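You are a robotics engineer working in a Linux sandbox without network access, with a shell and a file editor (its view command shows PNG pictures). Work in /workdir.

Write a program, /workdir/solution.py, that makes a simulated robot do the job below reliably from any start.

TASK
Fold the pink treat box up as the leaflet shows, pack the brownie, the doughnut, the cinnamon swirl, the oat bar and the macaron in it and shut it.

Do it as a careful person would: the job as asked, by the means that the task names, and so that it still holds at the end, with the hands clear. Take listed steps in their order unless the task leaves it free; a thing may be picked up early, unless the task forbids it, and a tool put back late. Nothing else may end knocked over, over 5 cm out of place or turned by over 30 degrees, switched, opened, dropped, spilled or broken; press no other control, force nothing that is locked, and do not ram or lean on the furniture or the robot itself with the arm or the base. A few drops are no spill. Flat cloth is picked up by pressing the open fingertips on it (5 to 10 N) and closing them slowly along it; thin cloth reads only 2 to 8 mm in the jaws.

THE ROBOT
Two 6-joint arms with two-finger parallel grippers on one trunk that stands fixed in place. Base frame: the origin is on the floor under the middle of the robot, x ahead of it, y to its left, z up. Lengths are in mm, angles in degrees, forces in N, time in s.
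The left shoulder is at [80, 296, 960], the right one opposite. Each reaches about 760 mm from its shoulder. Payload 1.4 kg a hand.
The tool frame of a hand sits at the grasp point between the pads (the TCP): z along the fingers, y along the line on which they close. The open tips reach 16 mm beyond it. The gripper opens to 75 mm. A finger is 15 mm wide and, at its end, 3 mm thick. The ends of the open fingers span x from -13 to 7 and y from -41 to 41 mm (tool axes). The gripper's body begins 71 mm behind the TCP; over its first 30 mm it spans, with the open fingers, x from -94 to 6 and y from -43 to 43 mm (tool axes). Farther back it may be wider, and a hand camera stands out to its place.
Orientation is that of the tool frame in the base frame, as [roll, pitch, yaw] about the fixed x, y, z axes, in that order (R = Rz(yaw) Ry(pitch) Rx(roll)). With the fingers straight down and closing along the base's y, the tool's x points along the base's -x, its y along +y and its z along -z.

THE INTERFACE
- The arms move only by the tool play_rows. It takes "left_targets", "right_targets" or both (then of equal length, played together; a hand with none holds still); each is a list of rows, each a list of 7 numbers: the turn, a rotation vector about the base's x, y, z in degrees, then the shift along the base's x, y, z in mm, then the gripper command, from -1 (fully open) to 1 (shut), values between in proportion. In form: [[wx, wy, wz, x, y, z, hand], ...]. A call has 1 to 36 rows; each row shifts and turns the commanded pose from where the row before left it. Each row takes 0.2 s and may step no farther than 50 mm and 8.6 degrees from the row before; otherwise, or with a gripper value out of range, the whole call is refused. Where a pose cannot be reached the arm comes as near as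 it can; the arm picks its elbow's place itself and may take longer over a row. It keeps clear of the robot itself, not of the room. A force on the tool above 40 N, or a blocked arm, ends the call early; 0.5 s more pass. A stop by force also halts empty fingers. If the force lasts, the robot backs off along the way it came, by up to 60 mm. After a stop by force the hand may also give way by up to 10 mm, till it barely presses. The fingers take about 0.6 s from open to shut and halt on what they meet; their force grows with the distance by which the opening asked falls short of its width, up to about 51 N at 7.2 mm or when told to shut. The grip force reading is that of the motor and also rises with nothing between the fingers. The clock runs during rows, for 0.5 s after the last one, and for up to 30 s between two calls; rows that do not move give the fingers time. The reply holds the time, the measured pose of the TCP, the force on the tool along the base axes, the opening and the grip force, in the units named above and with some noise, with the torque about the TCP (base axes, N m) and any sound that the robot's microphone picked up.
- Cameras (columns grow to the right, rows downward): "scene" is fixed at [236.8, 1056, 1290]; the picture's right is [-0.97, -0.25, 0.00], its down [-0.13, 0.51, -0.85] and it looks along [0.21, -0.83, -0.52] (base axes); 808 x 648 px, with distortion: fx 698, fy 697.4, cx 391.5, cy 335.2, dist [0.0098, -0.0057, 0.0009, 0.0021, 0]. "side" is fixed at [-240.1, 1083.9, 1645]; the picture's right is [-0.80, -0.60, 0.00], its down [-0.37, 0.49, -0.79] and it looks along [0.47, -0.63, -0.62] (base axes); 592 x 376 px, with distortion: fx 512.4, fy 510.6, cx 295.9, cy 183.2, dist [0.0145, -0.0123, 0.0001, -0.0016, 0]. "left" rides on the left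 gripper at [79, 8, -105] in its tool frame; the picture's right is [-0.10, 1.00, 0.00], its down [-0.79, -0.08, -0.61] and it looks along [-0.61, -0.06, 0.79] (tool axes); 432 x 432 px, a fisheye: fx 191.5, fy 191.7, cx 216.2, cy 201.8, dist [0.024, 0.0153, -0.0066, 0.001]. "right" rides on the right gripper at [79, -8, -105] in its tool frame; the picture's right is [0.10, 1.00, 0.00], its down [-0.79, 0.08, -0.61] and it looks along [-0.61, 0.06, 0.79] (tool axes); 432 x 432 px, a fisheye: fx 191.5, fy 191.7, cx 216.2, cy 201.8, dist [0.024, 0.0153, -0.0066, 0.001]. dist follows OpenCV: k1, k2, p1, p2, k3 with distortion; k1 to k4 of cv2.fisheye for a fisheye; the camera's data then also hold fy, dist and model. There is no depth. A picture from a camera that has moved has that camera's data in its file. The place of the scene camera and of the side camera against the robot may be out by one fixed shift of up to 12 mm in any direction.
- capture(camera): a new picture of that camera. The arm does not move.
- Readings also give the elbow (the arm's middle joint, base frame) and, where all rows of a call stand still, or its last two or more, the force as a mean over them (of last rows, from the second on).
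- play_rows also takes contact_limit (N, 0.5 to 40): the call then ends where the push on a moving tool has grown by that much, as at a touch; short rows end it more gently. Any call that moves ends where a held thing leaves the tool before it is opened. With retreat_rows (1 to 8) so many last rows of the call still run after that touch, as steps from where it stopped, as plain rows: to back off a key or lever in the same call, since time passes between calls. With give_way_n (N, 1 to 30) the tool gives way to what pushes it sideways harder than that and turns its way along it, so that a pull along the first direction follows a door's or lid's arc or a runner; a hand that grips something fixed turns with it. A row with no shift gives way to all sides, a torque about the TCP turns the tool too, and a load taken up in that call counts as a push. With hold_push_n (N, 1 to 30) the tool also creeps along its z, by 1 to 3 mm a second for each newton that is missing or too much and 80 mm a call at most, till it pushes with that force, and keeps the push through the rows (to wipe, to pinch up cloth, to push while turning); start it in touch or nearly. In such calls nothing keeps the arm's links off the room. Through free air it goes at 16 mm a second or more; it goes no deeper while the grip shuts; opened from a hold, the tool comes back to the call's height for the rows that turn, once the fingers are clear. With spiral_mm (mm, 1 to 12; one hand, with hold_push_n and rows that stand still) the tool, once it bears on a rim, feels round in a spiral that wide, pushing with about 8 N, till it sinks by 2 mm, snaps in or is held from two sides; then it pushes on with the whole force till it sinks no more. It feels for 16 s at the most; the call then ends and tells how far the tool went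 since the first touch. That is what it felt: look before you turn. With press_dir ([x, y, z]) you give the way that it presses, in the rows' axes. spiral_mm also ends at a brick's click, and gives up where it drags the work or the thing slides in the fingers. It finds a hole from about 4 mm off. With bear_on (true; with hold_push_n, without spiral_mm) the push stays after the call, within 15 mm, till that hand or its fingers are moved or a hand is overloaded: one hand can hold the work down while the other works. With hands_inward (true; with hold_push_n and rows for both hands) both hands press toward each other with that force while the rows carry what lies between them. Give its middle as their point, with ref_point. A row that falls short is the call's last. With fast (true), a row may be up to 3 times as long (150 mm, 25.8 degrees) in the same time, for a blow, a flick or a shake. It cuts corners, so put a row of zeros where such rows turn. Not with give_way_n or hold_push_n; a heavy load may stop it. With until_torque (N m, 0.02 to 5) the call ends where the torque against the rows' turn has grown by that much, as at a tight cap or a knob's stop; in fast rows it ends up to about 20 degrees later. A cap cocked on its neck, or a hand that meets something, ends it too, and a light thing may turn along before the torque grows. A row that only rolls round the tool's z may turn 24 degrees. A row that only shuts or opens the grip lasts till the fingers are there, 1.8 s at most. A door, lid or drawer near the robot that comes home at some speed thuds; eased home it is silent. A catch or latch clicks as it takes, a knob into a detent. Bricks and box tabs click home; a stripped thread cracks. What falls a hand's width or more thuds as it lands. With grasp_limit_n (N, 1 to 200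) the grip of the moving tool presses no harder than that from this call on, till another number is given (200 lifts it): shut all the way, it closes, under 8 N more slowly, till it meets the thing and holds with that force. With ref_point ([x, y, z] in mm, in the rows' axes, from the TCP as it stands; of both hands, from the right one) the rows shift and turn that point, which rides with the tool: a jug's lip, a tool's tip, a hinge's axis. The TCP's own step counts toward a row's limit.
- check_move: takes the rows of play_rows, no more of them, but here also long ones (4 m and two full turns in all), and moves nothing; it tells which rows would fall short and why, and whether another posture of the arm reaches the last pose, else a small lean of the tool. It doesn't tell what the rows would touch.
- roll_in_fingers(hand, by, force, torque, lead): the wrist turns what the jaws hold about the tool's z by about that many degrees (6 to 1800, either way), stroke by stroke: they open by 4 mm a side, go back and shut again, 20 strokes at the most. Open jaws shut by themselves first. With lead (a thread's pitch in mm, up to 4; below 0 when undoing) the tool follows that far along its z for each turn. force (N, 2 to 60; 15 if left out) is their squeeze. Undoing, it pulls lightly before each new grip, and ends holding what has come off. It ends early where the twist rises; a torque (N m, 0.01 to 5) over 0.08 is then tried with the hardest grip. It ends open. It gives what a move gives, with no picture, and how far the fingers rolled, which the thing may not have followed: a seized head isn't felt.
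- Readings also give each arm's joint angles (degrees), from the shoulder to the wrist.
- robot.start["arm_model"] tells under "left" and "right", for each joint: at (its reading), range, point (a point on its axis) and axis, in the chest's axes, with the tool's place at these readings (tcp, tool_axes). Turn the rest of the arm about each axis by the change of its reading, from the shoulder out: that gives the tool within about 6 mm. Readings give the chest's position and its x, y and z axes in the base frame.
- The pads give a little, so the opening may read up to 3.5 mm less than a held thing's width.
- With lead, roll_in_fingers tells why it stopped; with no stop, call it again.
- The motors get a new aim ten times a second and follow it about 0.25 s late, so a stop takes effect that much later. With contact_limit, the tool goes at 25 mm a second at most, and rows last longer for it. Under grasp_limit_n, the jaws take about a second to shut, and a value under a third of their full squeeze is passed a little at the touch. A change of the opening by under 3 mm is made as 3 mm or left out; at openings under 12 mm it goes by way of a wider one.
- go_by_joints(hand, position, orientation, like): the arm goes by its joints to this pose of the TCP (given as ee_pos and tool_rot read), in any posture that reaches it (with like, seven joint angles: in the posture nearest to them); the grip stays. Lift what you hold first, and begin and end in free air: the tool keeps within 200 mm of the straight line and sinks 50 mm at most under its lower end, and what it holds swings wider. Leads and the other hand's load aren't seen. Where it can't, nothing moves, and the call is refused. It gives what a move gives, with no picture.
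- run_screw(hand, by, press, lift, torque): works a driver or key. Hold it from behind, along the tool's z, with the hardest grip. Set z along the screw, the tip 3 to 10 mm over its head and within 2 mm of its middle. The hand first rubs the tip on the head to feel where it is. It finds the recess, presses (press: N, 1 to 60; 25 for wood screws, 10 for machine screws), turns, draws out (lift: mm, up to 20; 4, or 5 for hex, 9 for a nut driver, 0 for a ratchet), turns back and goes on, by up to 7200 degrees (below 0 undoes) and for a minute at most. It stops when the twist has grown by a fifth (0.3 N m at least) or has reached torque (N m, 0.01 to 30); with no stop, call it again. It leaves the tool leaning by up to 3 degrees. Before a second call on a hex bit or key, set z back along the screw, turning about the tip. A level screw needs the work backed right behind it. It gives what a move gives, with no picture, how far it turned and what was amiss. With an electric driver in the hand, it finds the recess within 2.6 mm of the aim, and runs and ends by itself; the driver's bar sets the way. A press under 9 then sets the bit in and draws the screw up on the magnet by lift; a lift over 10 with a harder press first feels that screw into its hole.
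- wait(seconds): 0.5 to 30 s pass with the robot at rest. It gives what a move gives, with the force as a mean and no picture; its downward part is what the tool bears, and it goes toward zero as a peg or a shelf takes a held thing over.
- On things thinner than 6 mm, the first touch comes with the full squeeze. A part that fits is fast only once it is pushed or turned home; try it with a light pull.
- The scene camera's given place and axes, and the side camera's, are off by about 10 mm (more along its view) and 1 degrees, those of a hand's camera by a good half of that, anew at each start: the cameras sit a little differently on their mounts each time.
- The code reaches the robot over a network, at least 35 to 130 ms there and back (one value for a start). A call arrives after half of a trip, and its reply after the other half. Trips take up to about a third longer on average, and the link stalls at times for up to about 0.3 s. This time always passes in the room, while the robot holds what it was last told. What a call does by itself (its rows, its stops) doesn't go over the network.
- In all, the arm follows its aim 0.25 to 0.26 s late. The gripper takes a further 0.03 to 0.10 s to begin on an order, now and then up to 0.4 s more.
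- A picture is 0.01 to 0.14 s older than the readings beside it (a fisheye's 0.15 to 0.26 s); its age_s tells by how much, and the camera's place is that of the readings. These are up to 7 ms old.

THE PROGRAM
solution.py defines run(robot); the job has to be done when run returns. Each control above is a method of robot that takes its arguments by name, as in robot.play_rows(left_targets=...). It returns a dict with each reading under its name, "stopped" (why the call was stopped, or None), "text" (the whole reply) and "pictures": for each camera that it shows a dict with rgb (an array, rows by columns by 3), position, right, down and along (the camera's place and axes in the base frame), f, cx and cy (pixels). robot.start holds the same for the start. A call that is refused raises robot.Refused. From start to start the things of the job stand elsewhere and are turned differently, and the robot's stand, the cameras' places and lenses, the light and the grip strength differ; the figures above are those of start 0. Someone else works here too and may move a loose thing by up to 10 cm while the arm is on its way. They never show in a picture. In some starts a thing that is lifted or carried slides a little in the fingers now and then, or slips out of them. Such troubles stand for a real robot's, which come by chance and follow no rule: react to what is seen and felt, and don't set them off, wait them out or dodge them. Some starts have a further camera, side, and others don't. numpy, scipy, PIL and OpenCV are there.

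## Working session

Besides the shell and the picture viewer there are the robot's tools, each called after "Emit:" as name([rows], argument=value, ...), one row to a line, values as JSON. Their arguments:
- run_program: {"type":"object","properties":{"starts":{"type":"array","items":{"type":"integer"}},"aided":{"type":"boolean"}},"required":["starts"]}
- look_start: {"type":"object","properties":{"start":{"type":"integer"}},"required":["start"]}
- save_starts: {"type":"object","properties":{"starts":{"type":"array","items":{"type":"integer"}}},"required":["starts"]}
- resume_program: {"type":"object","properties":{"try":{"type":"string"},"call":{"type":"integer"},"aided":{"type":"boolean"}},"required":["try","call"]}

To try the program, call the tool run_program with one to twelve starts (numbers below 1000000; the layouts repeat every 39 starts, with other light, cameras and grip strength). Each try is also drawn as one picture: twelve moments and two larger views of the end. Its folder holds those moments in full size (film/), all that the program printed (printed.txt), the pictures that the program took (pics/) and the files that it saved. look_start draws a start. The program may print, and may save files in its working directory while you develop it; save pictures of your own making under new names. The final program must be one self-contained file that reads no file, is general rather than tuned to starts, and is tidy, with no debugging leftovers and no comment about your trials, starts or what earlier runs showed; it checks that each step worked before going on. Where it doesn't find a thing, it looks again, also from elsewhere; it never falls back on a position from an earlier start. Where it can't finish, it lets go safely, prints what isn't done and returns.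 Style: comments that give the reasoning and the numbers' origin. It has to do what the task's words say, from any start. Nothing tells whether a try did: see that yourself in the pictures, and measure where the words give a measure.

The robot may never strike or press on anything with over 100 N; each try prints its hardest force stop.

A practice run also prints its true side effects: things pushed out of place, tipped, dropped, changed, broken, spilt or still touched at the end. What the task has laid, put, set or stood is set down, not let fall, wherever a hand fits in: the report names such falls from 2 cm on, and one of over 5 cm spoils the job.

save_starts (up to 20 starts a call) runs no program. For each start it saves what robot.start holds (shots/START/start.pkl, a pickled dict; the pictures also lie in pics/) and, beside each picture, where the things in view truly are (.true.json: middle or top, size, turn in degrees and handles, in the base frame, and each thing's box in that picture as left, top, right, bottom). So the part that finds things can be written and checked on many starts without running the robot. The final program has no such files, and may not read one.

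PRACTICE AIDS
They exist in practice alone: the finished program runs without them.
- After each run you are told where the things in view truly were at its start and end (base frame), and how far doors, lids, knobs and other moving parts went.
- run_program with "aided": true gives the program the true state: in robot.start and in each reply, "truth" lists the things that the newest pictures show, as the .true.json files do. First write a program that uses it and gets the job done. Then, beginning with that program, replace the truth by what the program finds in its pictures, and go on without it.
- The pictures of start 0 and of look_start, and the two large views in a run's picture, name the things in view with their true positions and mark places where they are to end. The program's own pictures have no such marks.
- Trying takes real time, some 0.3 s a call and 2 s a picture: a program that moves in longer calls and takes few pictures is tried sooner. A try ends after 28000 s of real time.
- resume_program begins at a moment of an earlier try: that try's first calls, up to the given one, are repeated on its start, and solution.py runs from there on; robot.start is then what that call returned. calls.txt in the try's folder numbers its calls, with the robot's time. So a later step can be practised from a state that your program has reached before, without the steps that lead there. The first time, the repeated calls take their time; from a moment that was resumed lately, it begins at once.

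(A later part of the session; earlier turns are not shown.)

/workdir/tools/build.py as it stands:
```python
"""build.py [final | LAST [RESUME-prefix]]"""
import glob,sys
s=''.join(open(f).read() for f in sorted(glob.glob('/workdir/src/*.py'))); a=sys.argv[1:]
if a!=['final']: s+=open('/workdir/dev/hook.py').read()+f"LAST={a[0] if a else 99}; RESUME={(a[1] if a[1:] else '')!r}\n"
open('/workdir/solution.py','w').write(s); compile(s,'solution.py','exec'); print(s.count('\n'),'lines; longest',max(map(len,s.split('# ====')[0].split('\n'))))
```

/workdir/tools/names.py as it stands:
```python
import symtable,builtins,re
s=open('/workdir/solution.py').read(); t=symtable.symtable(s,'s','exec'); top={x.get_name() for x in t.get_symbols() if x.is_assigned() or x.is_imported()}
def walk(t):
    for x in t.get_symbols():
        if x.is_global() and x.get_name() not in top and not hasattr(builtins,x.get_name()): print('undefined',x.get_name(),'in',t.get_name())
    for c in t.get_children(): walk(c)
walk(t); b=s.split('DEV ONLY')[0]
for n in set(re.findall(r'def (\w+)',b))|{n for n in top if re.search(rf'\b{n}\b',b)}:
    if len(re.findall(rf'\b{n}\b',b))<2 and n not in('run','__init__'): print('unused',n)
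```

Emit:
run_program(starts=[69,70,71,73,75,83,80,74], aided=true)

```text
start 69: the program ran to its end; ended at 1328 s after 788 calls; force stops 0; side effects: none; picture: runs/114_start69/film.png
truly, at the start (base frame, mm): pink treat box middle [471.0, 225.0, 741.0], turned -14.0 degrees; brownie middle [594.0, -189.0, 766.0], turned 99.0 degrees; pink treat box inside top [471.0, 226.0, 743.0], turned -14.0 degrees; doughnut middle [510.0, -197.0, 763.0], turned 95.0 degrees; cinnamon swirl middle [425.0, -204.0, 763.0], turned 135.0 degrees; oat bar middle [562.0, -88.0, 763.0], turned -178.0 degrees; macaron middle [442.0, -99.0, 764.0], turned 95.0 degrees; pink treat box left front ear middle [326.0, 152.0, 741.0], turned to -0.0 degrees (shut 90.0, open 0.0); pink treat box left side middle [351.0, 254.0, 741.0], turned to 0.0 degrees (shut 90.0, open 0.0); pink treat box front wall middle [445.0, 122.0, 741.0], turned to -0.0 degrees (shut 90.0, open 0.0); pink treat box wall top middle [438.0, 93.0, 741.0], turned to -0.0 degrees (shut 90.0, open 0.0); pink treat box inner wall middle [431.0, 64.0, 741.0], turned to -0.0 degrees (shut 90.0, open 0.0); pink treat box left back ear middle [377.0, 356.0, 741.0], turned to 0.0 degrees (shut 90.0, open 0.0); pink treat box back wall middle [496.0, 327.0, 741.0], turned to -0.0 degrees (shut 90.0, open 0.0); pink treat box right front ear middle [564.0, 93.0, 741.0], turned to -0.0 degrees (shut 90.0, open 0.0); pink treat box right side middle [590.0, 195.0, 741.0], turned to 0.0 degrees (shut 90.0, open 0.0)
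truly, at the end (base frame, mm): pink treat box middle [410.0, 86.0, 741.0], turned -3.0 degrees; brownie middle [364.0, 72.0, 757.0], turned 177.0 degrees; pink treat box inside top [410.0, 88.0, 743.0], turned -3.0 degrees; doughnut middle [359.0, 132.0, 754.0], turned 94.0 degrees; cinnamon swirl middle [466.0, 124.0, 754.0], turned 147.0 degrees; oat bar middle [446.0, 65.0, 754.0], turned 176.0 degrees; macaron middle [415.0, 134.0, 755.0], turned 167.0 degrees; pink treat box left back ear middle [347.0, 166.0, 768.0], turned to 89.6 degrees (shut 90.0, open 0.0); pink treat box back wall middle [415.0, 166.0, 768.0], turned to 87.8 degrees (shut 90.0, open 0.0); pink treat box right back ear middle [482.0, 158.0, 768.0], turned to 89.5 degrees (shut 90.0, open 0.0); serving board middle [506.0, -142.0, 746.0], turned 95.0 degrees; pink treat box lid middle [411.0, 93.0, 792.0], turned to 94.1 degrees (shut 90.0, open 0.0); pink treat box left lid wing middle [321.0, 96.0, 772.0], turned to 98.0 degrees (shut 90.0, open 0.0); pink treat box left side middle [314.0, 92.0, 768.0], turned to 89.6 degrees (shut 90.0, open 0.0); pink treat box right lid wing middle [500.0, 85.0, 772.0], turned to 96.9 degrees (shut 90.0, open 0.0); pink treat box right side middle [507.0, 80.0, 768.0], turned to 89.6 degrees (shut 90.0, open 0.0)
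truly, parts that move: pink treat box left front ear turns from 90 (shut) to 0 (open) degrees: -0 at the start, -0.7 to 149.9 on the way, 89.6 at the end; pink treat box left side turns from 90 (shut) to 0 (open) degrees: 0 at the start, 0 to 134.4 on the way, 89.6 at the end; pink treat box front wall turns from 90 (shut) to 0 (open) degrees: -0 at the start, -0.1 to 90.7 on the way, 89.5 at the end; pink treat box wall top turns from 90 (shut) to 0 (open) degrees: -0 at the start, -0.2 to 90.6 on the way, 87.7 at the end; pink treat box inner wall turns from 90 (shut) to 0 (open) degrees: -0 at the start, -0 to 124.3 on the way, 91.6 at the end; pink treat box left back ear turns from 90 (shut) to 0 (open) degrees: 0 at the start, -0.2 to 151.6 on the way, 89.6 at the end; pink treat box back wall turns from 90 (shut) to 0 (open) degrees: -0 at the start, -1.2 to 90.5 on the way, 87.8 at the end; pink treat box right front ear turns from 90 (shut) to 0 (open) degrees: -0 at the start, -1.4 to 147 on the way, 89.6 at the end

start 70: the program ran to its end; ended at 1260 s after 761 calls; force stops 0; side effects: none; picture: runs/114_start70/film.png
truly, at the start (base frame, mm): pink treat box middle [431.0, 155.0, 741.0], turned 10.0 degrees; brownie middle [451.0, -120.0, 766.0], turned -91.0 degrees; pink treat box inside top [430.0, 157.0, 743.0], turned 10.0 degrees; doughnut middle [535.0, -127.0, 763.0], turned -95.0 degrees; cinnamon swirl middle [620.0, -135.0, 763.0], turned -55.0 degrees; oat bar middle [465.0, -225.0, 763.0], turned -8.0 degrees; macaron middle [584.0, -235.0, 764.0], turned -95.0 degrees; pink treat box left front ear middle [328.0, 31.0, 741.0], turned to -0.0 degrees (shut 90.0, open 0.0); pink treat box left side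 middle [309.0, 134.0, 741.0], turned to 0.0 degrees (shut 90.0, open 0.0); pink treat box front wall middle [449.0, 51.0, 741.0], turned to -0.0 degrees (shut 90.0, open 0.0); pink treat box left back ear middle [291.0, 237.0, 741.0], turned to 0.0 degrees (shut 90.0, open 0.0); pink treat box wall top middle [454.0, 22.0, 741.0], turned to -0.0 degrees (shut 90.0, open 0.0); pink treat box inner wall middle [459.0, -7.0, 741.0], turned to -0.0 degrees (shut 90.0, open 0.0); pink treat box back wall middle [412.0, 260.0, 741.0], turned to -0.0 degrees (shut 90.0, open 0.0); pink treat box left lid wing middle [283.0, 342.0, 741.0], turned to 0.0 degrees (shut 90.0, open 0.0); pink treat box right front ear middle [570.0, 74.0, 741.0], turned to -0.0 degrees (shut 90.0, open 0.0)
truly, at the end (base frame, mm): pink treat box middle [376.0, 73.0, 741.0], turned 0.0 degrees; brownie middle [331.0, 56.0, 757.0], turned -1.0 degrees; pink treat box inside top [376.0, 75.0, 743.0], turned 0.0 degrees; doughnut middle [323.0, 113.0, 754.0], turned 131.0 degrees; cinnamon swirl middle [435.0, 118.0, 754.0], turned -25.0 degrees; oat bar middle [419.0, 54.0, 754.0], turned 0.0 degrees; macaron middle [376.0, 122.0, 755.0], turned -6.0 degrees; pink treat box left back ear middle [308.0, 149.0, 768.0], turned to 89.5 degrees (shut 90.0, open 0.0); pink treat box back wall middle [376.0, 153.0, 768.0], turned to 88.4 degrees (shut 90.0, open 0.0); pink treat box right back ear middle [443.0, 149.0, 768.0], turned to 89.5 degrees (shut 90.0, open 0.0); serving board middle [529.0, -182.0, 746.0], turned -95.0 degrees; pink treat box lid middle [376.0, 80.0, 792.0], turned to 93.3 degrees (shut 90.0, open 0.0); pink treat box left lid wing middle [286.0, 77.0, 772.0], turned to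 97.2 degrees (shut 90.0, open 0.0); pink treat box left side middle [279.0, 73.0, 768.0], turned to 89.5 degrees (shut 90.0, open 0.0); pink treat box wall top middle [375.0, -3.0, 795.0], turned to 88.6 degrees (shut 90.0, open 0.0); pink treat box left front ear middle [308.0, -3.0, 768.0], turned to 89.6 degrees (shut 90.0, open 0.0)
truly, parts that move: pink treat box left front ear turns from 90 (shut) to 0 (open) degrees: -0 at the start, -1.1 to 154 on the way, 89.6 at the end; pink treat box left side turns from 90 (shut) to 0 (open) degrees: 0 at the start, 0 to 135.1 on the way, 89.5 at the end; pink treat box front wall turns from 90 (shut) to 0 (open) degrees: -0 at the start, -0.1 to 91.1 on the way, 89.5 at the end; pink treat box left back ear turns from 90 (shut) to 0 (open) degrees: 0 at the start, -1.1 to 154.4 on the way, 89.5 at the end; pink treat box wall top turns from 90 (shut) to 0 (open) degrees: -0 at the start, -0 to 90.4 on the way, 88.6 at the end; pink treat box inner wall turns from 90 (shut) to 0 (open) degrees: -0 at the start, -0 to 125 on the way, 90.6 at the end; pink treat box back wall turns from 90 (shut) to 0 (open) degrees: -0 at the start, -0.3 to 90.5 on the way, 88.4 at the end; pink treat box left lid wing turns from 90 (shut) to 0 (open) degrees: 0 at the start, 0 to 163.9 on the way, 97.2 at the end

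start 71: the program ran to its end; ended at 1437 s after 881 calls; force stops 1, the hardest at 40 N; side effects: none; picture: runs/114_start71/film.png
truly, at the start (base frame, mm): pink treat box middle [381.0, 223.0, 741.0], turned -14.0 degrees; brownie middle [373.0, -23.0, 766.0], turned -87.0 degrees; pink treat box inside top [382.0, 224.0, 743.0], turned -14.0 degrees; doughnut middle [458.0, -25.0, 763.0], turned -91.0 degrees; cinnamon swirl middle [543.0, -27.0, 763.0], turned -51.0 degrees; oat bar middle [394.0, -126.0, 763.0], turned -4.0 degrees; macaron middle [514.0, -129.0, 764.0], turned -91.0 degrees; pink treat box front wall middle [356.0, 120.0, 741.0], turned to -0.0 degrees (shut 90.0, open 0.0); pink treat box wall top middle [349.0, 91.0, 741.0], turned to -0.0 degrees (shut 90.0, open 0.0); pink treat box inner wall middle [343.0, 62.0, 741.0], turned to -0.0 degrees (shut 90.0, open 0.0); pink treat box left front ear middle [237.0, 149.0, 741.0], turned to -0.0 degrees (shut 90.0, open 0.0); pink treat box left side middle [262.0, 252.0, 741.0], turned to -0.0 degrees (shut 90.0, open 0.0); pink treat box right front ear middle [476.0, 92.0, 741.0], turned to -0.0 degrees (shut 90.0, open 0.0); pink treat box right side middle [501.0, 194.0, 741.0], turned to 0.0 degrees (shut 90.0, open 0.0); pink treat box back wall middle [406.0, 325.0, 741.0], turned to -0.0 degrees (shut 90.0, open 0.0); pink treat box left back ear middle [286.0, 354.0, 741.0], turned to 0.0 degrees (shut 90.0, open 0.0)
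truly, at the end (base frame, mm): pink treat box middle [391.0, 120.0, 741.0], turned -1.0 degrees; brownie middle [345.0, 103.0, 757.0], turned -1.0 degrees; pink treat box inside top [391.0, 122.0, 743.0], turned -1.0 degrees; doughnut middle [342.0, 162.0, 754.0], turned -90.0 degrees; cinnamon swirl middle [438.0, 155.0, 754.0], turned 22.0 degrees; oat bar middle [431.0, 100.0, 754.0], turned -2.0 degrees; macaron middle [392.0, 173.0, 755.0], turned -17.0 degrees; pink treat box left back ear middle [325.0, 197.0, 768.0], turned to 89.6 degrees (shut 90.0, open 0.0); pink treat box back wall middle [392.0, 200.0, 768.0], turned to 87.8 degrees (shut 90.0, open 0.0); pink treat box right back ear middle [459.0, 195.0, 768.0], turned to 89.5 degrees (shut 90.0, open 0.0); pink treat box lid middle [391.0, 127.0, 793.0], turned to 93.5 degrees (shut 90.0, open 0.0); pink treat box left lid wing middle [301.0, 126.0, 773.0], turned to 96.9 degrees (shut 90.0, open 0.0); pink treat box left side middle [294.0, 122.0, 768.0], turned to 89.5 degrees (shut 90.0, open 0.0); pink treat box right lid wing middle [479.0, 122.0, 773.0], turned to 100.6 degrees (shut 90.0, open 0.0); pink treat box right side middle [487.0, 118.0, 768.0], turned to 89.5 degrees (shut 90.0, open 0.0); serving board middle [455.0, -80.0, 746.0], turned -91.0 degrees
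truly, parts that move: pink treat box front wall turns from 90 (shut) to 0 (open) degrees: -0 at the start, -0.1 to 91.4 on the way, 89.5 at the end; pink treat box wall top turns from 90 (shut) to 0 (open) degrees: -0 at the start, -0.1 to 89.7 on the way, 88.3 at the end; pink treat box inner wall turns from 90 (shut) to 0 (open) degrees: -0 at the start, -0 to 124.2 on the way, 90.9 at the end; pink treat box left front ear turns from 90 (shut) to 0 (open) degrees: -0 at the start, -0.6 to 150.3 on the way, 89.6 at the end; pink treat box left side turns from 90 (shut) to 0 (open) degrees: -0 at the start, -0 to 134.6 on the way, 89.5 at the end; pink treat box right front ear turns from 90 (shut) to 0 (open) degrees: -0 at the start, -1.8 to 153.4 on the way, 89.6 at the end; pink treat box right side turns from 90 (shut) to 0 (open) degrees: 0 at the start, 0 to 135.8 on the way, 89.5 at the end; pink treat box back wall turns from 90 (shut) to 0 (open) degrees: -0 at the start, -0.5 to 90.5 on the way, 87.8 at the end
lock the front wall: the tabs have not clicked

start 73: the program ran to its end; ended at 1296 s after 788 calls; force stops 0; side effects: none; picture: runs/114_start73/film.png
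truly, at the start (base frame, mm): pink treat box middle [470.0, 197.0, 741.0], turned -5.0 degrees; brownie middle [410.0, -74.0, 766.0], turned -82.0 degrees; pink treat box inside top [470.0, 199.0, 743.0], turned -5.0 degrees; doughnut middle [495.0, -67.0, 763.0], turned -86.0 degrees; cinnamon swirl middle [580.0, -61.0, 763.0], turned -46.0 degrees; oat bar middle [441.0, -175.0, 763.0], turned 1.0 degrees; macaron middle [561.0, -166.0, 764.0], turned -86.0 degrees; pink treat box left side middle [347.0, 207.0, 741.0], turned to 0.0 degrees (shut 90.0, open 0.0); pink treat box left front ear middle [339.0, 102.0, 741.0], turned to -0.0 degrees (shut 90.0, open 0.0); pink treat box left back ear middle [356.0, 311.0, 741.0], turned to 0.0 degrees (shut 90.0, open 0.0); pink treat box front wall middle [461.0, 92.0, 741.0], turned to -0.0 degrees (shut 90.0, open 0.0); pink treat box wall top middle [459.0, 62.0, 741.0], turned to -0.0 degrees (shut 90.0, open 0.0); pink treat box back wall middle [478.0, 302.0, 741.0], turned to -0.0 degrees (shut 90.0, open 0.0); pink treat box inner wall middle [457.0, 32.0, 741.0], turned to -0.0 degrees (shut 90.0, open 0.0); pink treat box left lid wing middle [374.0, 415.0, 741.0], turned to 0.0 degrees (shut 90.0, open 0.0); pink treat box right side middle [592.0, 187.0, 741.0], turned to 0.0 degrees (shut 90.0, open 0.0)
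truly, at the end (base frame, mm): pink treat box middle [380.0, 88.0, 741.0], turned -1.0 degrees; brownie middle [337.0, 71.0, 757.0], turned -1.0 degrees; pink treat box inside top [380.0, 89.0, 743.0], turned -1.0 degrees; doughnut middle [331.0, 130.0, 754.0], turned -84.0 degrees; cinnamon swirl middle [433.0, 127.0, 754.0], turned -33.0 degrees; oat bar middle [424.0, 69.0, 754.0], turned -1.0 degrees; macaron middle [383.0, 139.0, 755.0], turned -11.0 degrees; pink treat box left back ear middle [314.0, 164.0, 768.0], turned to 89.5 degrees (shut 90.0, open 0.0); pink treat box back wall middle [381.0, 168.0, 768.0], turned to 87.7 degrees (shut 90.0, open 0.0); pink treat box right back ear middle [448.0, 162.0, 768.0], turned to 89.5 degrees (shut 90.0, open 0.0); pink treat box lid middle [380.0, 95.0, 794.0], turned to 92.9 degrees (shut 90.0, open 0.0); pink treat box left lid wing middle [290.0, 93.0, 773.0], turned to 94.4 degrees (shut 90.0, open 0.0); serving board middle [497.0, -122.0, 746.0], turned -86.0 degrees; pink treat box left side middle [283.0, 89.0, 768.0], turned to 89.4 degrees (shut 90.0, open 0.0); pink treat box right lid wing middle [470.0, 90.0, 773.0], turned to 97.2 degrees (shut 90.0, open 0.0); pink treat box right side middle [477.0, 86.0, 768.0], turned to 89.6 degrees (shut 90.0, open 0.0)
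truly, parts that move: pink treat box left side turns from 90 (shut) to 0 (open) degrees: 0 at the start, 0 to 134.7 on the way, 89.4 at the end; pink treat box left front ear turns from 90 (shut) to 0 (open) degrees: -0 at the start, -0.7 to 154.9 on the way, 89.6 at the end; pink treat box left back ear turns from 90 (shut) to 0 (open) degrees: 0 at the start, -1 to 153.5 on the way, 89.5 at the end; pink treat box front wall turns from 90 (shut) to 0 (open) degrees: -0 at the start, -0.1 to 90.8 on the way, 89.5 at the end; pink treat box wall top turns from 90 (shut) to 0 (open) degrees: -0 at the start, -0 to 91 on the way, 88.5 at the end; pink treat box back wall turns from 90 (shut) to 0 (open) degrees: -0 at the start, -0.5 to 90.5 on the way, 87.7 at the end; pink treat box inner wall turns from 90 (shut) to 0 (open) degrees: -0 at the start, -0 to 126 on the way, 90.7 at the end; pink treat box left lid wing turns from 90 (shut) to 0 (open) degrees: 0 at the start, 0 to 160 on the way, 94.4 at the end
pack treat 2 of 5: right arm: stopped in row 2 (right hand): the held thing left the tool; the commanded pose is now the measured one

start 75: the program ran to its end; ended at 1306 s after 765 calls; force stops 0; side effects: none; picture: runs/114_start75/film.png
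truly, at the start (base frame, mm): pink treat box middle [472.0, 172.0, 741.0], turned 12.0 degrees; brownie middle [406.0, -130.0, 766.0], turned -83.0 degrees; pink treat box inside top [471.0, 174.0, 743.0], turned 12.0 degrees; doughnut middle [491.0, -125.0, 763.0], turned -87.0 degrees; cinnamon swirl middle [576.0, -121.0, 763.0], turned -47.0 degrees; oat bar middle [435.0, -231.0, 763.0], turned 0.0 degrees; macaron middle [554.0, -225.0, 764.0], turned -87.0 degrees; pink treat box left side middle [351.0, 146.0, 741.0], turned to 0.0 degrees (shut 90.0, open 0.0); pink treat box left front ear middle [374.0, 43.0, 741.0], turned to -0.0 degrees (shut 90.0, open 0.0); serving board middle [492.0, -180.0, 746.0], turned -87.0 degrees; pink treat box left back ear middle [329.0, 249.0, 741.0], turned to 0.0 degrees (shut 90.0, open 0.0); pink treat box front wall middle [494.0, 69.0, 741.0], turned to -0.0 degrees (shut 90.0, open 0.0); pink treat box wall top middle [500.0, 39.0, 741.0], turned to -0.0 degrees (shut 90.0, open 0.0); pink treat box inner wall middle [507.0, 11.0, 741.0], turned to -0.0 degrees (shut 90.0, open 0.0); pink treat box back wall middle [449.0, 275.0, 741.0], turned to -0.0 degrees (shut 90.0, open 0.0); pink treat box left lid wing middle [318.0, 353.0, 741.0], turned to 0.0 degrees (shut 90.0, open 0.0)
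truly, at the end (base frame, mm): pink treat box middle [409.0, 85.0, 741.0], turned -3.0 degrees; brownie middle [364.0, 69.0, 757.0], turned -2.0 degrees; pink treat box inside top [409.0, 87.0, 743.0], turned -3.0 degrees; doughnut middle [364.0, 126.0, 754.0], turned -82.0 degrees; cinnamon swirl middle [471.0, 125.0, 754.0], turned -35.0 degrees; oat bar middle [449.0, 64.0, 754.0], turned -3.0 degrees; macaron middle [411.0, 130.0, 755.0], turned -15.0 degrees; pink treat box left back ear middle [345.0, 164.0, 768.0], turned to 89.5 degrees (shut 90.0, open 0.0); pink treat box back wall middle [412.0, 165.0, 768.0], turned to 87.7 degrees (shut 90.0, open 0.0); serving board middle [492.0, -180.0, 746.0], turned -87.0 degrees; pink treat box right back ear middle [480.0, 158.0, 768.0], turned to 89.5 degrees (shut 90.0, open 0.0); pink treat box left lid wing middle [318.0, 94.0, 773.0], turned to 93.4 degrees (shut 90.0, open 0.0); pink treat box lid middle [409.0, 92.0, 793.0], turned to 93.2 degrees (shut 90.0, open 0.0); pink treat box left side middle [312.0, 90.0, 768.0], turned to 89.4 degrees (shut 90.0, open 0.0); pink treat box right lid wing middle [500.0, 85.0, 773.0], turned to 93.1 degrees (shut 90.0, open 0.0); pink treat box right side middle [505.0, 80.0, 768.0], turned to 89.6 degrees (shut 90.0, open 0.0)
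truly, parts that move: pink treat box left side turns from 90 (shut) to 0 (open) degrees: 0 at the start, 0 to 134.2 on the way, 89.4 at the end; pink treat box left front ear turns from 90 (shut) to 0 (open) degrees: -0 at the start, -0.1 to 151.7 on the way, 89.6 at the end; pink treat box left back ear turns from 90 (shut) to 0 (open) degrees: 0 at the start, -0.1 to 154.2 on the way, 89.5 at the end; pink treat box front wall turns from 90 (shut) to 0 (open) degrees: -0 at the start, -0.1 to 90.9 on the way, 89.5 at the end; pink treat box wall top turns from 90 (shut) to 0 (open) degrees: -0 at the start, -0.2 to 92.9 on the way, 88.2 at the end; pink treat box inner wall turns from 90 (shut) to 0 (open) degrees: -0 at the start, -0 to 125.1 on the way, 91.1 at the end; pink treat box back wall turns from 90 (shut) to 0 (open) degrees: -0 at the start, -0.4 to 90.5 on the way, 87.7 at the end; pink treat box left lid wing turns from 90 (shut) to 0 (open) degrees: 0 at the start, 0 to 158.4 on the way, 93.4 at the end

start 83: the program ran to its end; ended at 1283 s after 800 calls; force stops 0; side effects: none; picture: runs/114_start83/film.png
truly, at the start (base frame, mm): pink treat box middle [437.0, 215.0, 741.0], turned -10.0 degrees; brownie middle [257.0, -102.0, 766.0], turned -86.0 degrees; pink treat box inside top [437.0, 217.0, 743.0], turned -10.0 degrees; doughnut middle [342.0, -102.0, 763.0], turned -90.0 degrees; cinnamon swirl middle [427.0, -101.0, 763.0], turned -50.0 degrees; oat bar middle [281.0, -205.0, 763.0], turned -3.0 degrees; macaron middle [401.0, -204.0, 764.0], turned -90.0 degrees; pink treat box left front ear middle [297.0, 133.0, 741.0], turned to -0.0 degrees (shut 90.0, open 0.0); pink treat box front wall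 middle [418.0, 111.0, 741.0], turned to -0.0 degrees (shut 90.0, open 0.0); pink treat box wall top middle [413.0, 82.0, 741.0], turned to -0.0 degrees (shut 90.0, open 0.0); pink treat box inner wall middle [408.0, 53.0, 741.0], turned to -0.0 degrees (shut 90.0, open 0.0); pink treat box left side middle [315.0, 236.0, 741.0], turned to 0.0 degrees (shut 90.0, open 0.0); pink treat box left back ear middle [333.0, 340.0, 741.0], turned to 0.0 degrees (shut 90.0, open 0.0); pink treat box right front ear middle [540.0, 91.0, 741.0], turned to -0.0 degrees (shut 90.0, open 0.0); pink treat box back wall middle [455.0, 320.0, 741.0], turned to -0.0 degrees (shut 90.0, open 0.0); pink treat box right side middle [558.0, 194.0, 741.0], turned to 0.0 degrees (shut 90.0, open 0.0)
truly, at the end (base frame, mm): pink treat box middle [378.0, 85.0, 741.0], turned -2.0 degrees; brownie middle [332.0, 68.0, 757.0], turned -3.0 degrees; pink treat box inside top [378.0, 87.0, 743.0], turned -2.0 degrees; doughnut middle [332.0, 128.0, 754.0], turned -72.0 degrees; cinnamon swirl middle [437.0, 126.0, 754.0], turned -53.0 degrees; oat bar middle [416.0, 63.0, 754.0], turned -4.0 degrees; macaron middle [381.0, 138.0, 755.0], turned -8.0 degrees; serving board middle [340.0, -157.0, 746.0], turned -90.0 degrees; pink treat box left back ear middle [313.0, 164.0, 768.0], turned to 89.6 degrees (shut 90.0, open 0.0); pink treat box back wall middle [381.0, 165.0, 768.0], turned to 87.7 degrees (shut 90.0, open 0.0); pink treat box right back ear middle [448.0, 159.0, 768.0], turned to 89.6 degrees (shut 90.0, open 0.0); pink treat box lid middle [378.0, 92.0, 793.0], turned to 93.5 degrees (shut 90.0, open 0.0); pink treat box left lid wing middle [288.0, 93.0, 773.0], turned to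 95.2 degrees (shut 90.0, open 0.0); pink treat box left side middle [281.0, 89.0, 768.0], turned to 89.5 degrees (shut 90.0, open 0.0); pink treat box right lid wing middle [467.0, 86.0, 773.0], turned to 97.8 degrees (shut 90.0, open 0.0); pink treat box right side middle [474.0, 81.0, 768.0], turned to 89.5 degrees (shut 90.0, open 0.0)
truly, parts that move: pink treat box left front ear turns from 90 (shut) to 0 (open) degrees: -0 at the start, -0.7 to 151.4 on the way, 89.6 at the end; pink treat box front wall turns from 90 (shut) to 0 (open) degrees: -0 at the start, -0.1 to 90.6 on the way, 89.5 at the end; pink treat box wall top turns from 90 (shut) to 0 (open) degrees: -0 at the start, -0.1 to 89.4 on the way, 88 at the end; pink treat box inner wall turns from 90 (shut) to 0 (open) degrees: -0 at the start, -0 to 126.5 on the way, 91.3 at the end; pink treat box left side turns from 90 (shut) to 0 (open) degrees: 0 at the start, 0 to 134.7 on the way, 89.5 at the end; pink treat box left back ear turns from 90 (shut) to 0 (open) degrees: 0 at the start, -0.7 to 154.3 on the way, 89.6 at the end; pink treat box right front ear turns from 90 (shut) to 0 (open) degrees: -0 at the start, -0.3 to 154 on the way, 89.6 at the end; pink treat box back wall turns from 90 (shut) to 0 (open) degrees: -0 at the start, -1 to 90.5 on the way, 87.7 at the end

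start 80: the program ran to its end; ended at 1314 s after 804 calls; force stops 0; side effects: none; picture: runs/114_start80/film.png
truly, at the start (base frame, mm): pink treat box middle [512.0, 190.0, 741.0], turned 34.0 degrees; brownie middle [436.0, -80.0, 766.0], turned -85.0 degrees; pink treat box inside top [511.0, 192.0, 743.0], turned 34.0 degrees; doughnut middle [521.0, -79.0, 763.0], turned -89.0 degrees; cinnamon swirl middle [606.0, -77.0, 763.0], turned -49.0 degrees; oat bar middle [461.0, -183.0, 763.0], turned -2.0 degrees; macaron middle [581.0, -181.0, 764.0], turned -89.0 degrees; pink treat box left back ear middle [351.0, 208.0, 741.0], turned to 0.0 degrees (shut 90.0, open 0.0); pink treat box left side middle [410.0, 121.0, 741.0], turned to 0.0 degrees (shut 90.0, open 0.0); pink treat box left lid wing middle [301.0, 301.0, 741.0], turned to 0.0 degrees (shut 90.0, open 0.0); pink treat box back wall middle [453.0, 278.0, 741.0], turned to -0.0 degrees (shut 90.0, open 0.0); pink treat box lid middle [396.0, 361.0, 741.0], turned to -0.0 degrees (shut 90.0, open 0.0); pink treat box left front ear middle [469.0, 34.0, 741.0], turned to -0.0 degrees (shut 90.0, open 0.0); pink treat box front wall middle [571.0, 103.0, 741.0], turned to -0.0 degrees (shut 90.0, open 0.0); pink treat box lid flap middle [343.0, 441.0, 741.0], turned to 0.0 degrees (shut 90.0, open 0.0); pink treat box right back ear middle [555.0, 346.0, 741.0], turned to 0.0 degrees (shut 90.0, open 0.0)
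truly, at the end (base frame, mm): pink treat box middle [413.0, 96.0, 741.0], turned -3.0 degrees; brownie middle [369.0, 79.0, 757.0], turned -2.0 degrees; pink treat box inside top [413.0, 98.0, 743.0], turned -3.0 degrees; doughnut middle [365.0, 139.0, 754.0], turned -76.0 degrees; cinnamon swirl middle [463.0, 129.0, 754.0], turned -65.0 degrees; oat bar middle [452.0, 75.0, 754.0], turned -2.0 degrees; macaron middle [414.0, 144.0, 755.0], turned -18.0 degrees; pink treat box left back ear middle [349.0, 175.0, 768.0], turned to 90.0 degrees (shut 90.0, open 0.0); pink treat box back wall middle [417.0, 176.0, 768.0], turned to 88.1 degrees (shut 90.0, open 0.0); pink treat box right back ear middle [484.0, 169.0, 768.0], turned to 89.5 degrees (shut 90.0, open 0.0); serving board middle [520.0, -134.0, 746.0], turned -89.0 degrees; pink treat box left lid wing middle [323.0, 104.0, 773.0], turned to 95.4 degrees (shut 90.0, open 0.0); pink treat box lid middle [413.0, 103.0, 793.0], turned to 93.2 degrees (shut 90.0, open 0.0); pink treat box left side middle [316.0, 100.0, 768.0], turned to 89.5 degrees (shut 90.0, open 0.0); pink treat box right lid wing middle [502.0, 96.0, 773.0], turned to 97.4 degrees (shut 90.0, open 0.0); pink treat box right side middle [510.0, 92.0, 768.0], turned to 89.5 degrees (shut 90.0, open 0.0)
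truly, parts that move: pink treat box left back ear turns from 90 (shut) to 0 (open) degrees: 0 at the start, -0.1 to 154.4 on the way, 90 at the end; pink treat box left side turns from 90 (shut) to 0 (open) degrees: 0 at the start, 0 to 134 on the way, 89.5 at the end; pink treat box left lid wing turns from 90 (shut) to 0 (open) degrees: 0 at the start, 0 to 161.5 on the way, 95.4 at the end; pink treat box back wall turns from 90 (shut) to 0 (open) degrees: -0 at the start, -0.6 to 90.5 on the way, 88.1 at the end; pink treat box lid turns from 90 (shut) to 0 (open) degrees: -0 at the start, -0.5 to 93.2 on the way, 93.2 at the end; pink treat box left front ear turns from 90 (shut) to 0 (open) degrees: -0 at the start, -0.1 to 148.8 on the way, 89.6 at the end; pink treat box front wall turns from 90 (shut) to 0 (open) degrees: -0 at the start, -0.1 to 90.8 on the way, 89.5 at the end; pink treat box lid flap turns from 90 (shut) to 0 (open) degrees: 0 at the start, 0 to 114.1 on the way, 86.7 at the end

start 74: the program ran to its end; ended at 1291 s after 755 calls; force stops 0; side effects: none; picture: runs/114_start74/film.png
truly, at the start (base frame, mm): pink treat box middle [408.0, 329.0, 741.0], turned 10.0 degrees; brownie middle [450.0, -68.0, 766.0], turned 105.0 degrees; pink treat box inside top [408.0, 331.0, 743.0], turned 10.0 degrees; doughnut middle [367.0, -85.0, 763.0], turned 101.0 degrees; cinnamon swirl middle [283.0, -101.0, 763.0], turned 141.0 degrees; oat bar middle [407.0, 28.0, 763.0], turned -172.0 degrees; macaron middle [289.0, 5.0, 764.0], turned 101.0 degrees; pink treat box left side middle [287.0, 308.0, 741.0], turned to 0.0 degrees (shut 90.0, open 0.0); pink treat box left front ear middle [306.0, 205.0,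 741.0], turned to -0.0 degrees (shut 90.0, open 0.0); pink treat box front wall middle [427.0, 225.0, 741.0], turned to -0.0 degrees (shut 90.0, open 0.0); pink treat box left back ear middle [269.0, 411.0, 741.0], turned to 0.0 degrees (shut 90.0, open 0.0); pink treat box wall top middle [432.0, 196.0, 741.0], turned to -0.0 degrees (shut 90.0, open 0.0); pink treat box inner wall middle [437.0, 167.0, 741.0], turned to -0.0 degrees (shut 90.0, open 0.0); pink treat box back wall middle [390.0, 434.0, 741.0], turned to -0.0 degrees (shut 90.0, open 0.0); pink treat box right side middle [530.0, 351.0, 741.0], turned to 0.0 degrees (shut 90.0, open 0.0); pink treat box right front ear middle [548.0, 247.0, 741.0], turned to -0.0 degrees (shut 90.0, open 0.0)
truly, at the end (base frame, mm): pink treat box middle [376.0, 166.0, 741.0], turned -2.0 degrees; brownie middle [331.0, 151.0, 757.0], turned 178.0 degrees; pink treat box inside top [376.0, 168.0, 743.0], turned -2.0 degrees; doughnut middle [327.0, 209.0, 754.0], turned 116.0 degrees; cinnamon swirl middle [429.0, 201.0, 754.0], turned 80.0 degrees; oat bar middle [408.0, 145.0, 754.0], turned 178.0 degrees; macaron middle [377.0, 211.0, 755.0], turned -34.0 degrees; pink treat box left back ear middle [311.0, 244.0, 768.0], turned to 89.5 degrees (shut 90.0, open 0.0); pink treat box back wall middle [379.0, 247.0, 768.0], turned to 87.7 degrees (shut 90.0, open 0.0); pink treat box right back ear middle [446.0, 240.0, 768.0], turned to 89.5 degrees (shut 90.0, open 0.0); pink treat box lid middle [377.0, 173.0, 794.0], turned to 92.6 degrees (shut 90.0, open 0.0); pink treat box left lid wing middle [287.0, 173.0, 774.0], turned to 95.8 degrees (shut 90.0, open 0.0); pink treat box left side middle [280.0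, 169.0, 768.0], turned to 89.4 degrees (shut 90.0, open 0.0); pink treat box right lid wing middle [465.0, 168.0, 774.0], turned to 99.4 degrees (shut 90.0, open 0.0); pink treat box right side middle [473.0, 164.0, 768.0], turned to 89.5 degrees (shut 90.0, open 0.0); pink treat box wall top middle [374.0, 90.0, 795.0], turned to 88.3 degrees (shut 90.0, open 0.0)
truly, parts that move: pink treat box left side turns from 90 (shut) to 0 (open) degrees: 0 at the start, 0 to 134.5 on the way, 89.4 at the end; pink treat box left front ear turns from 90 (shut) to 0 (open) degrees: -0 at the start, -0.4 to 154.6 on the way, 89.6 at the end; pink treat box front wall turns from 90 (shut) to 0 (open) degrees: -0 at the start, -0.1 to 91.3 on the way, 89.5 at the end; pink treat box left back ear turns from 90 (shut) to 0 (open) degrees: 0 at the start, -0.4 to 154 on the way, 89.5 at the end; pink treat box wall top turns from 90 (shut) to 0 (open) degrees: -0 at the start, -0.1 to 92.5 on the way, 88.3 at the end; pink treat box inner wall turns from 90 (shut) to 0 (open) degrees: -0 at the start, -0 to 125.6 on the way, 90.9 at the end; pink treat box back wall turns from 90 (shut) to 0 (open) degrees: -0 at the start, -0.3 to 90.5 on the way, 87.7 at the end; pink treat box right side turns from 90 (shut) to 0 (open) degrees: 0 at the start, 0 to 135.2 on the way, 89.5 at the end
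```

```bash
cd /workdir; cp -r src src_v6; tools/lg 114_start70 20 | cut -c1-140 | grep -v "^[0-9]* t " | head -30; for r in runs/114_start*; do echo $r $(grep "DONE pack treat 5" $r/log.txt | grep -o " [0-9]*,[0-9]*,-\?[0-9]* ") $(grep "tuck+2[0-9]\|press_home" $r/log.txt | grep "^[0-9]*   m" | sed 's/.*m \(.\) \([a-z_+0-9]*\) .*| [0-9]*,\([0-9]*\),.*/\1\2:\3/' | tr '\n' ' '); done
```

```text
## 114_start70
1169 == 20 shut the lid (call 723)
1177 look l swing_over+18 #104 d5 n235 a0.98 z0.3 err 6.4,4.6,-0.2
1180 look l swing_over+18 #105 d2 n250 a0.98 z1.3 err 5.8,6.2,-0.4
1188 look r swing_over+20 #106 d10 n101 a0.98 z-0.6 err 6.7,-3.3,-0.2
1192 look r swing_over+20 #107 d4 n99 a0.98 z-3.8 err 9.4,0.1,-0.7
1194 m r swing_over+21 p0,-81,33 e-1,-2,0 F-1,-1,1 g0.0/44 | 378,104,0
1197 m l swing_over+24 p-1,120,164 e-1,2,-3 F1,1,-1 g0.0/42 | 378,104,-1 LID=7 FL=57
1198 m l swing_over+26 p-0,81,127 e-0,1,0 F-1,1,2 g0.0/41 | 378,104,-1
1203 m l swing_over+28 p1,45,81 e0,-5,6 F1,-1,3 g0.0/41 | 378,102,0 RBE=90 BW=90 LID=58
1205 m r tuck+10 p2,-147,102 e0,-0,-0 F-1,-1,-1 g0.0/44 | 378,102,0
1206 look r tuck+11 #108 d6 n170 a0.96 z-2.9 err 7.8,-0.2,-0.4 BW=87(90) LID=62(58) FL=59(56)
1208 m r tuck+12 p1,-102,101 e-0,-0,1 F-1,-3,-1 g0.0/45 | 378,102,0
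1210 look r tuck+13 #109 d3 n110 a0.98 z-1.2 err 8.8,-3.2,0.1 BW=91(90) LID=57(58) FL=61(56)
1215 m r tuck+17 p1,-59,68 e-3,-7,-5 F0,0,-1 g0.0/44 | 378,102,0 BW=86 LID=66 FL=97
1216 m r tuck+20 p1,-59,68 e-3,-7,-5 F1,0,0 g0.0/45 | 378,102,0
1218 m r tuck+25 p2,-55,53 e-1,-4,-0 F-1,-1,1 g0.0/45 | 378,103,0 LID=68 FL=95
1222 m l tuck+26 p-2,7,71 e-2,2,8 F0,11,17 g0.0/41 | 376,86,0 BW=90 LID=74 FL=112
1225 m r tuck+28 p2,-113,112 e1,-1,-0 F2,0,-2 g0.0/45 | 376,84,0 LID=81 FL=97
1235 m l press_home+2 p-0,-36,55 e-1,3,2 F0,0,3 g0.0/41 | 376,73,0 BW=88 LID=93 FL=87
1243 m l press_home+4 p-1,-36,132 e-0,0,-2 F0,0,-1 g0.0/41 | 376,73,0
1254 look r look_from_front+3 #110 d26 n276 a0.98 z-2.7 err 8.4,-0.1,-0.4 BW=91(88) LID=89(93) FL=88(87)
1260 DONE shut the lid RS=90 LS=90 RBE=90 LBE=90 RFE=90 LFE=90 FW=90 WT=89 IW=91 BW=88 LID=93 RW=100 LW=97 FL=87 384,73,-0 m(0,49,15/-6) c(5
1260 FINISHED
runs/114_start69 393,104,-1 rtuck+20:105 rtuck+25:107 ltuck+26:92 rtuck+28:90 lpress_home+2:86 lpress_home+4:86
runs/114_start70 388,103,-0 rtuck+20:102 rtuck+25:103 ltuck+26:86 rtuck+28:84 lpress_home+2:73 lpress_home+4:73
runs/114_start71 393,143,-0 rtuck+20:139 rtuck+25:143 ltuck+26:127 rtuck+28:126 lpress_home+2:120 lpress_home+4:120
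runs/114_start73 386,102,-0 rtuck+20:104 rtuck+25:105 ltuck+26:91 rtuck+28:90 lpress_home+2:88 lpress_home+4:88
runs/114_start74 384,189,-1 rtuck+20:181 rtuck+25:182 ltuck+26:167 rtuck+28:167 lpress_home+2:166 lpress_home+4:166
runs/114_start75 405,105,-1 rtuck+20:97 rtuck+25:101 ltuck+26:89 rtuck+28:88 lpress_home+2:85 lpress_home+4:85
runs/114_start80 407,104,-0 rtuck+20:109 rtuck+25:112 ltuck+26:97 rtuck+28:97 lpress_home+2:96 lpress_home+4:96
runs/114_start83 386,103,-0 rtuck+20:105 rtuck+25:107 ltuck+26:90 rtuck+28:90 lpress_home+2:85 lpress_home+4:85
```

```bash
cd /workdir; tools/lg 114_start73 16 | cut -c1-120 | grep -v "^[0-9]* t \|withdraw" | head -14; for r in runs/106_start* runs/110_start* runs/114_start*; do echo -n "${r#runs/}: "; tools/lg ${r#runs/} 16 | grep "pick+[37]\|put+1[56]\|put+[0-9] " | grep " m " | awk '{split($5,p,","); printf "%s z%s %s; ", $3,p[3],$8}' | cut -c1-150; echo; done | grep .; tools/lg 114_start71 10 | grep -v "^[0-9]* t " | cut -c1-130 | sed -n '18,50p'
```

```text
## 114_start73
1024 == 16 pack treat 2 of 5 (call 629)
1030 m r aim+7 p199,-166,89 e1,-0,1 F-4,-2,0 g74.7/0 | 381,103,0
1031 treats c633 c5,-4,0(+0.54) d6,-2,0(+0.55) o8,-1,0/-1(?0.07) b10,-2,0/1(?0.07)
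1032 m r aim+7 p202,-167,53 e-1,-0,3 F0,0,0 g74.7/0 | 381,103,0
1033 treats c636 c4,-4,0(+0.45)
1036 m r pick+2 p202,-167,20 e-0,-1,2 F-0,0,1 g74.7/0 | 381,103,0
1039 m r pick+3 p202,-167,18 e0,-0,0 F-3,-2,-0 g51.4/4 | 381,103,0
1040 m r pick+4 p202,-167,18 e0,-0,0 F-1,-1,0 g51.4/4 | 381,103,0
1042 m r pick+7 p202,-167,34 e0,0,0 F4,2,0 g24.4/0 | 381,103,0
1044 m r put_back+6 p203,-166,34 e0,0,0 F-2,-2,-1 g0.0/22 | 381,103,0
1045 m r put_back+7 p203,-166,35 e0,0,0 F-3,-1,-1 g0.0/22 | 381,103,0
1045 PRINT pack treat 2 of 5: right arm: stopped in row 2 (right hand): the held thing left the tool; the commanded pose
1063 treats c657 c7,-6,0(+0.57) d7,-4,0(+0.57) o8,-1,0/0(+0.64) b10,-2,0/3(+0.88)
106_start42: r z17 g50.5/3; r z32 g50.5/3; r z95 g50.5/3; r z17 g50.5/3; r z91 g59.5/0; 
106_start45: l z20 g51.0/5; l z31 g51.0/5; l z97 g51.0/5; l z9 g51.0/6; l z88 g60.2/0; 
106_start46: l z23 g44.2/7; l z32 g27.9/0; l z20 g51.7/3; l z28 g51.7/3; l z95 g51.7/3; l z15 g51.1/4; l z93 g61.0/0; 
106_start49: r z19 g51.1/3; r z30 g51.1/2; r z96 g51.1/3; r z15 g47.4/4; r z18 g48.7/4; r z32 g48.7/4; r z97 g48.7/4; r z7 g50.2/5; r z18 g50.2/4; r z82 g50.2/4; r
106_start50: r z18 g51.7/4; r z30 g51.7/4; r z94 g51.7/4; r z16 g51.7/4; r z92 g60.6/0; 
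106_start61: r z19 g50.2/3; r z30 g50.2/3; r z95 g50.2/3; r z16 g50.2/3; r z94 g59.3/0; 
106_start72: r z19 g49.1/7; r z31 g49.1/8; r z95 g49.1/7; r z16 g49.1/7; r z91 g58.1/0; 
106_start87: r z20 g48.8/7; r z31 g48.8/7; r z95 g48.8/7; r z15 g48.4/6; r z91 g57.6/0; 
110_start52: r z18 g50.8/5; r z30 g50.8/5; r z95 g50.8/5; r z16 g50.8/5; r z94 g59.8/0; 
110_start58: r z21 g45.9/6; r z31 g45.9/6; r z99 g33.2/0; r z24 g41.9/12; r z32 g31.6/0; r z16 g44.3/3; r z30 g44.3/2; r z95 g44.3/3; r z16 g44.3/2; r z92 g53.3/0;
110_start59: r z21 g48.6/2; r z31 g48.6/2; r z96 g48.6/3; r z14 g48.6/2; r z88 g57.5/0; 
110_start60: r z19 g48.6/4; r z29 g48.6/5; r z95 g48.6/5; r z14 g48.4/3; r z91 g57.4/0; 
110_start62: r z17 g51.6/4; r z30 g51.6/4; r z95 g51.6/4; r z15 g51.6/4; r z92 g60.6/0; 
110_start63: l z18 g51.0/6; l z29 g51.0/6; l z96 g51.0/6; l z9 g51.0/6; l z87 g60.0/0; 
110_start65: r z18 g49.7/6; r z30 g49.7/6; r z95 g49.7/6; r z16 g49.7/5; r z93 g58.6/0; 
110_start68: r z18 g51.4/3; r z29 g51.4/3; r z94 g51.4/3; r z16 g51.4/3; r z93 g60.7/0; 
114_start69: r z17 g51.7/4; r z31 g51.7/4; r z95 g51.7/4; r z17 g51.7/4; 
114_start70: r z21 g49.0/5; r z33 g49.0/5; r z95 g49.0/5; r z13 g49.0/5; 
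114_start71: l z20 g51.5/3; l z31 g51.5/3; l z96 g51.5/3; l z10 g51.5/3; 
114_start73: r z18 g51.4/4; r z34 g24.4/0; r z20 g51.8/4; r z30 g51.8/4; r z95 g51.8/4; r z14 g51.4/4; 
114_start74: l z17 g51.5/4; l z29 g51.5/4; l z94 g51.5/3; l z14 g51.5/3; 
114_start75: r z19 g51.1/6; r z30 g51.1/6; r z94 g51.1/5; r z14 g51.1/5; 
114_start80: r z18 g42.9/5; r z31 g42.9/5; r z95 g42.9/6; r z13 g42.9/5; 
114_start83: r z18 g49.1/8; r z30 g49.6/7; r z95 g49.4/7; r z17 g49.4/7; 
549 m r roll_inner_wall+36 p-54,-77,41 e13,28,7 F2,3,8 g61.9/2 | 382,141,0 LS=82 IW=108
552 m r roll_inner_wall+36 p-54,-80,35 e14,32,7 F1,3,8 g59.4/2 | 382,140,0 RS=84 WT=17 IW=114
554 m r roll_inner_wall+36 p-54,-82,30 e14,35,6 F1,4,7 g54.7/2 | 382,140,0 LS=85 WT=23 IW=117
557 m r roll_inner_wall+36 p-54,-84,26 e13,36,5 F1,5,5 g49.3/2 | 382,140,0 RS=86 WT=29
560 m r roll_inner_wall+36 p-54,-86,23 e13,37,4 F1,5,4 g44.6/2 | 382,139,0 WT=31 IW=124
563 m r roll_inner_wall+41 p-54,-70,24 e1,-2,2 F1,1,2 g28.1/1 | 383,137,1 WT=26
565 m r roll_inner_wall+41 p-54,-73,22 e1,-0,5 F1,-1,6 g19.8/10 | 383,138,0 LS=87 WT=36
566 m r roll_inner_wall+41 p-54,-78,21 e1,-2,4 F1,-1,4 g8.6/36 | 383,138,0 WT=56
567 m r roll_inner_wall+42 p-54,-79,21 e1,-3,4 F-0,-1,5 g8.3/35 | 383,138,0
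568 m r roll_inner_wall+44 p-54,-79,22 e1,-3,3 F-3,-3,4 g8.3/35 | 383,138,0 WT=58
571 m l lock_front+13 p68,39,81 e-0,-2,-1 F-4,0,1 g0.0/38 | 383,138,0 IW=121
578 look l press_wall_top+13 #54 d2 n78 a0.99 z3.3 err 6.2,0.1,-0.4
580 look l press_wall_top+13 #55 d5 n32 a0.98 z1.9 err 5.2,0.1,-0.4
584 m l press_wall_top+15 p71,-70,56 e-9,-4,18 F-1,1,23 g0.0/38 | 384,138,0
586 m l press_wall_top+20 p70,-69,55 e-13,-4,22 F-1,1,26 g0.0/38 | 384,138,0
588 m r press_wall_top+22 p-54,-78,20 e3,1,6 F1,2,12 g8.3/35 | 384,138,0
590 m l press_wall_top+20 p69,-70,53 e-15,-5,22 F1,0,30 g0.0/37 | 384,138,0 WT=60
591 m r press_wall_top+22 p-54,-78,20 e5,3,9 F-0,1,18 g8.3/35 | 384,138,0
593 m l press_wall_top+20 p68,-70,52 e-16,-6,23 F-0,1,28 g0.0/39 | 384,138,0 IW=119
594 m r press_wall_top+22 p-54,-79,19 e8,6,12 F-1,0,22 g8.3/35 | 384,138,0
596 m l press_wall_top+20 p69,-69,51 e-16,-5,23 F2,-0,30 g0.0/37 | 384,138,0
597 m r press_wall_top+22 p-55,-79,18 e8,7,14 F-2,-2,25 g8.3/36 | 384,138,0
599 m l press_wall_top+20 p68,-69,50 e-17,-6,23 F2,1,30 g0.0/38 | 384,138,0 WT=62
600 m r press_wall_top+22 p-55,-79,18 e8,7,14 F-0,-1,25 g8.3/36 | 384,138,0
601 m r press_wall_top+24 p-53,-78,20 e3,2,5 F1,1,8 g8.3/36 | 384,138,0 IW=117
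603 m l press_wall_top+25 p70,-72,82 e-0,1,-2 F1,-0,-2 g0.0/38 | 384,138,0
606 look l press_wall_top+13 #56 d0 n70 a0.99 z3.5 err 5.2,0.3,-0.4
609 look l press_wall_top+13 #57 d4 n29 a0.98 z3.2 err 5.2,0.3,-0.4
613 m l press_wall_top+15 p70,-73,57 e-9,-3,19 F-1,1,24 g0.0/38 | 384,138,0
615 m l press_wall_top+20 p69,-73,55 e-13,-4,22 F-0,0,27 g0.0/38 | 384,138,0
616 m r press_wall_top+22 p-54,-78,20 e4,1,5 F-3,-2,10 g8.3/36 | 384,138,0
618 m l press_wall_top+20 p68,-73,54 e-14,-5,23 F-2,1,29 g0.0/38 | 384,138,0
619 m r press_wall_top+22 p-54,-78,19 e6,3,9 F-2,-2,14 g8.3/36 | 384,138,0
```

```bash
cd /workdir; python3 tools/build.py final; python3 tools/names.py; grep -n "#" solution.py | grep -v "# ----" | sed 's/^\([0-9]*\):.*# /\1 /' | awk '$1<600' | cut -c1-120; grep -n -i "truth\|open(\|pickle\|debug\|trial\|start [0-9]\|TODO" solution.py; python3 -m pyflakes solution.py 2>&1 | head
```

```text
2082 lines; longest 103
24 the latter from fits to useless pictures
30 height of the table top, as measured by touch
125 Link lengths, mounts and joint ranges are those of robot.start["arm_model"], reduced to a
126 closed form: a slewing joint, three joints in an upright plane, a side swing and a roll.
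131 N mm per degree, from how far the joints give under known forces.
133 midway between the fingertips, in the tool frame
134 fingers straight down, closing along y
210 The blank's frame has its origin on the table under the middle of the base, x toward the right
211 side and y toward the lid.  The outlines are measured in pictures of the flat blank.
212 thickness; the hinges lie half way through it
227 name: parent, a point of the hinge, the bearing in which the panel leaves it, outline
290 Log colour ratios do not change with the light.  Taken relative to the card, which is
291 the one large thing near (0.42, 0), they lose the camera's colour cast as well.
301 The ground is the green table or the brown board and floor.  The robot is grey, so it
302 counts for neither: what it hides is unknown.  So does brown once food hides the box.
307 The lid is then seen before the leaflet, whose white has to outweigh its pink drawings.
371 beyond the dark cut edge
376 centre of the steepest part
393 not seen edge-on
443 A small cost keeps what the pictures do not show at its expected value.  Hinges that are
444 trusted cost more pixels per degree, for the leaflet's pink drawings not to mislead.
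483 The blank covers 0.125 square metres; ask for a third of that.
491 Expected errors: six joint offsets, shift of the arm's foot, turn and shift of its camera.
512 their corners that the camera sees
572 widest opening of the jaws
580 whether treats may lie in or over the box
113:                for trial in (x + step, x - step):
114:                    value = score(trial)
116:                        x, best = trial, value
python3.13: No module named pyflakes
```

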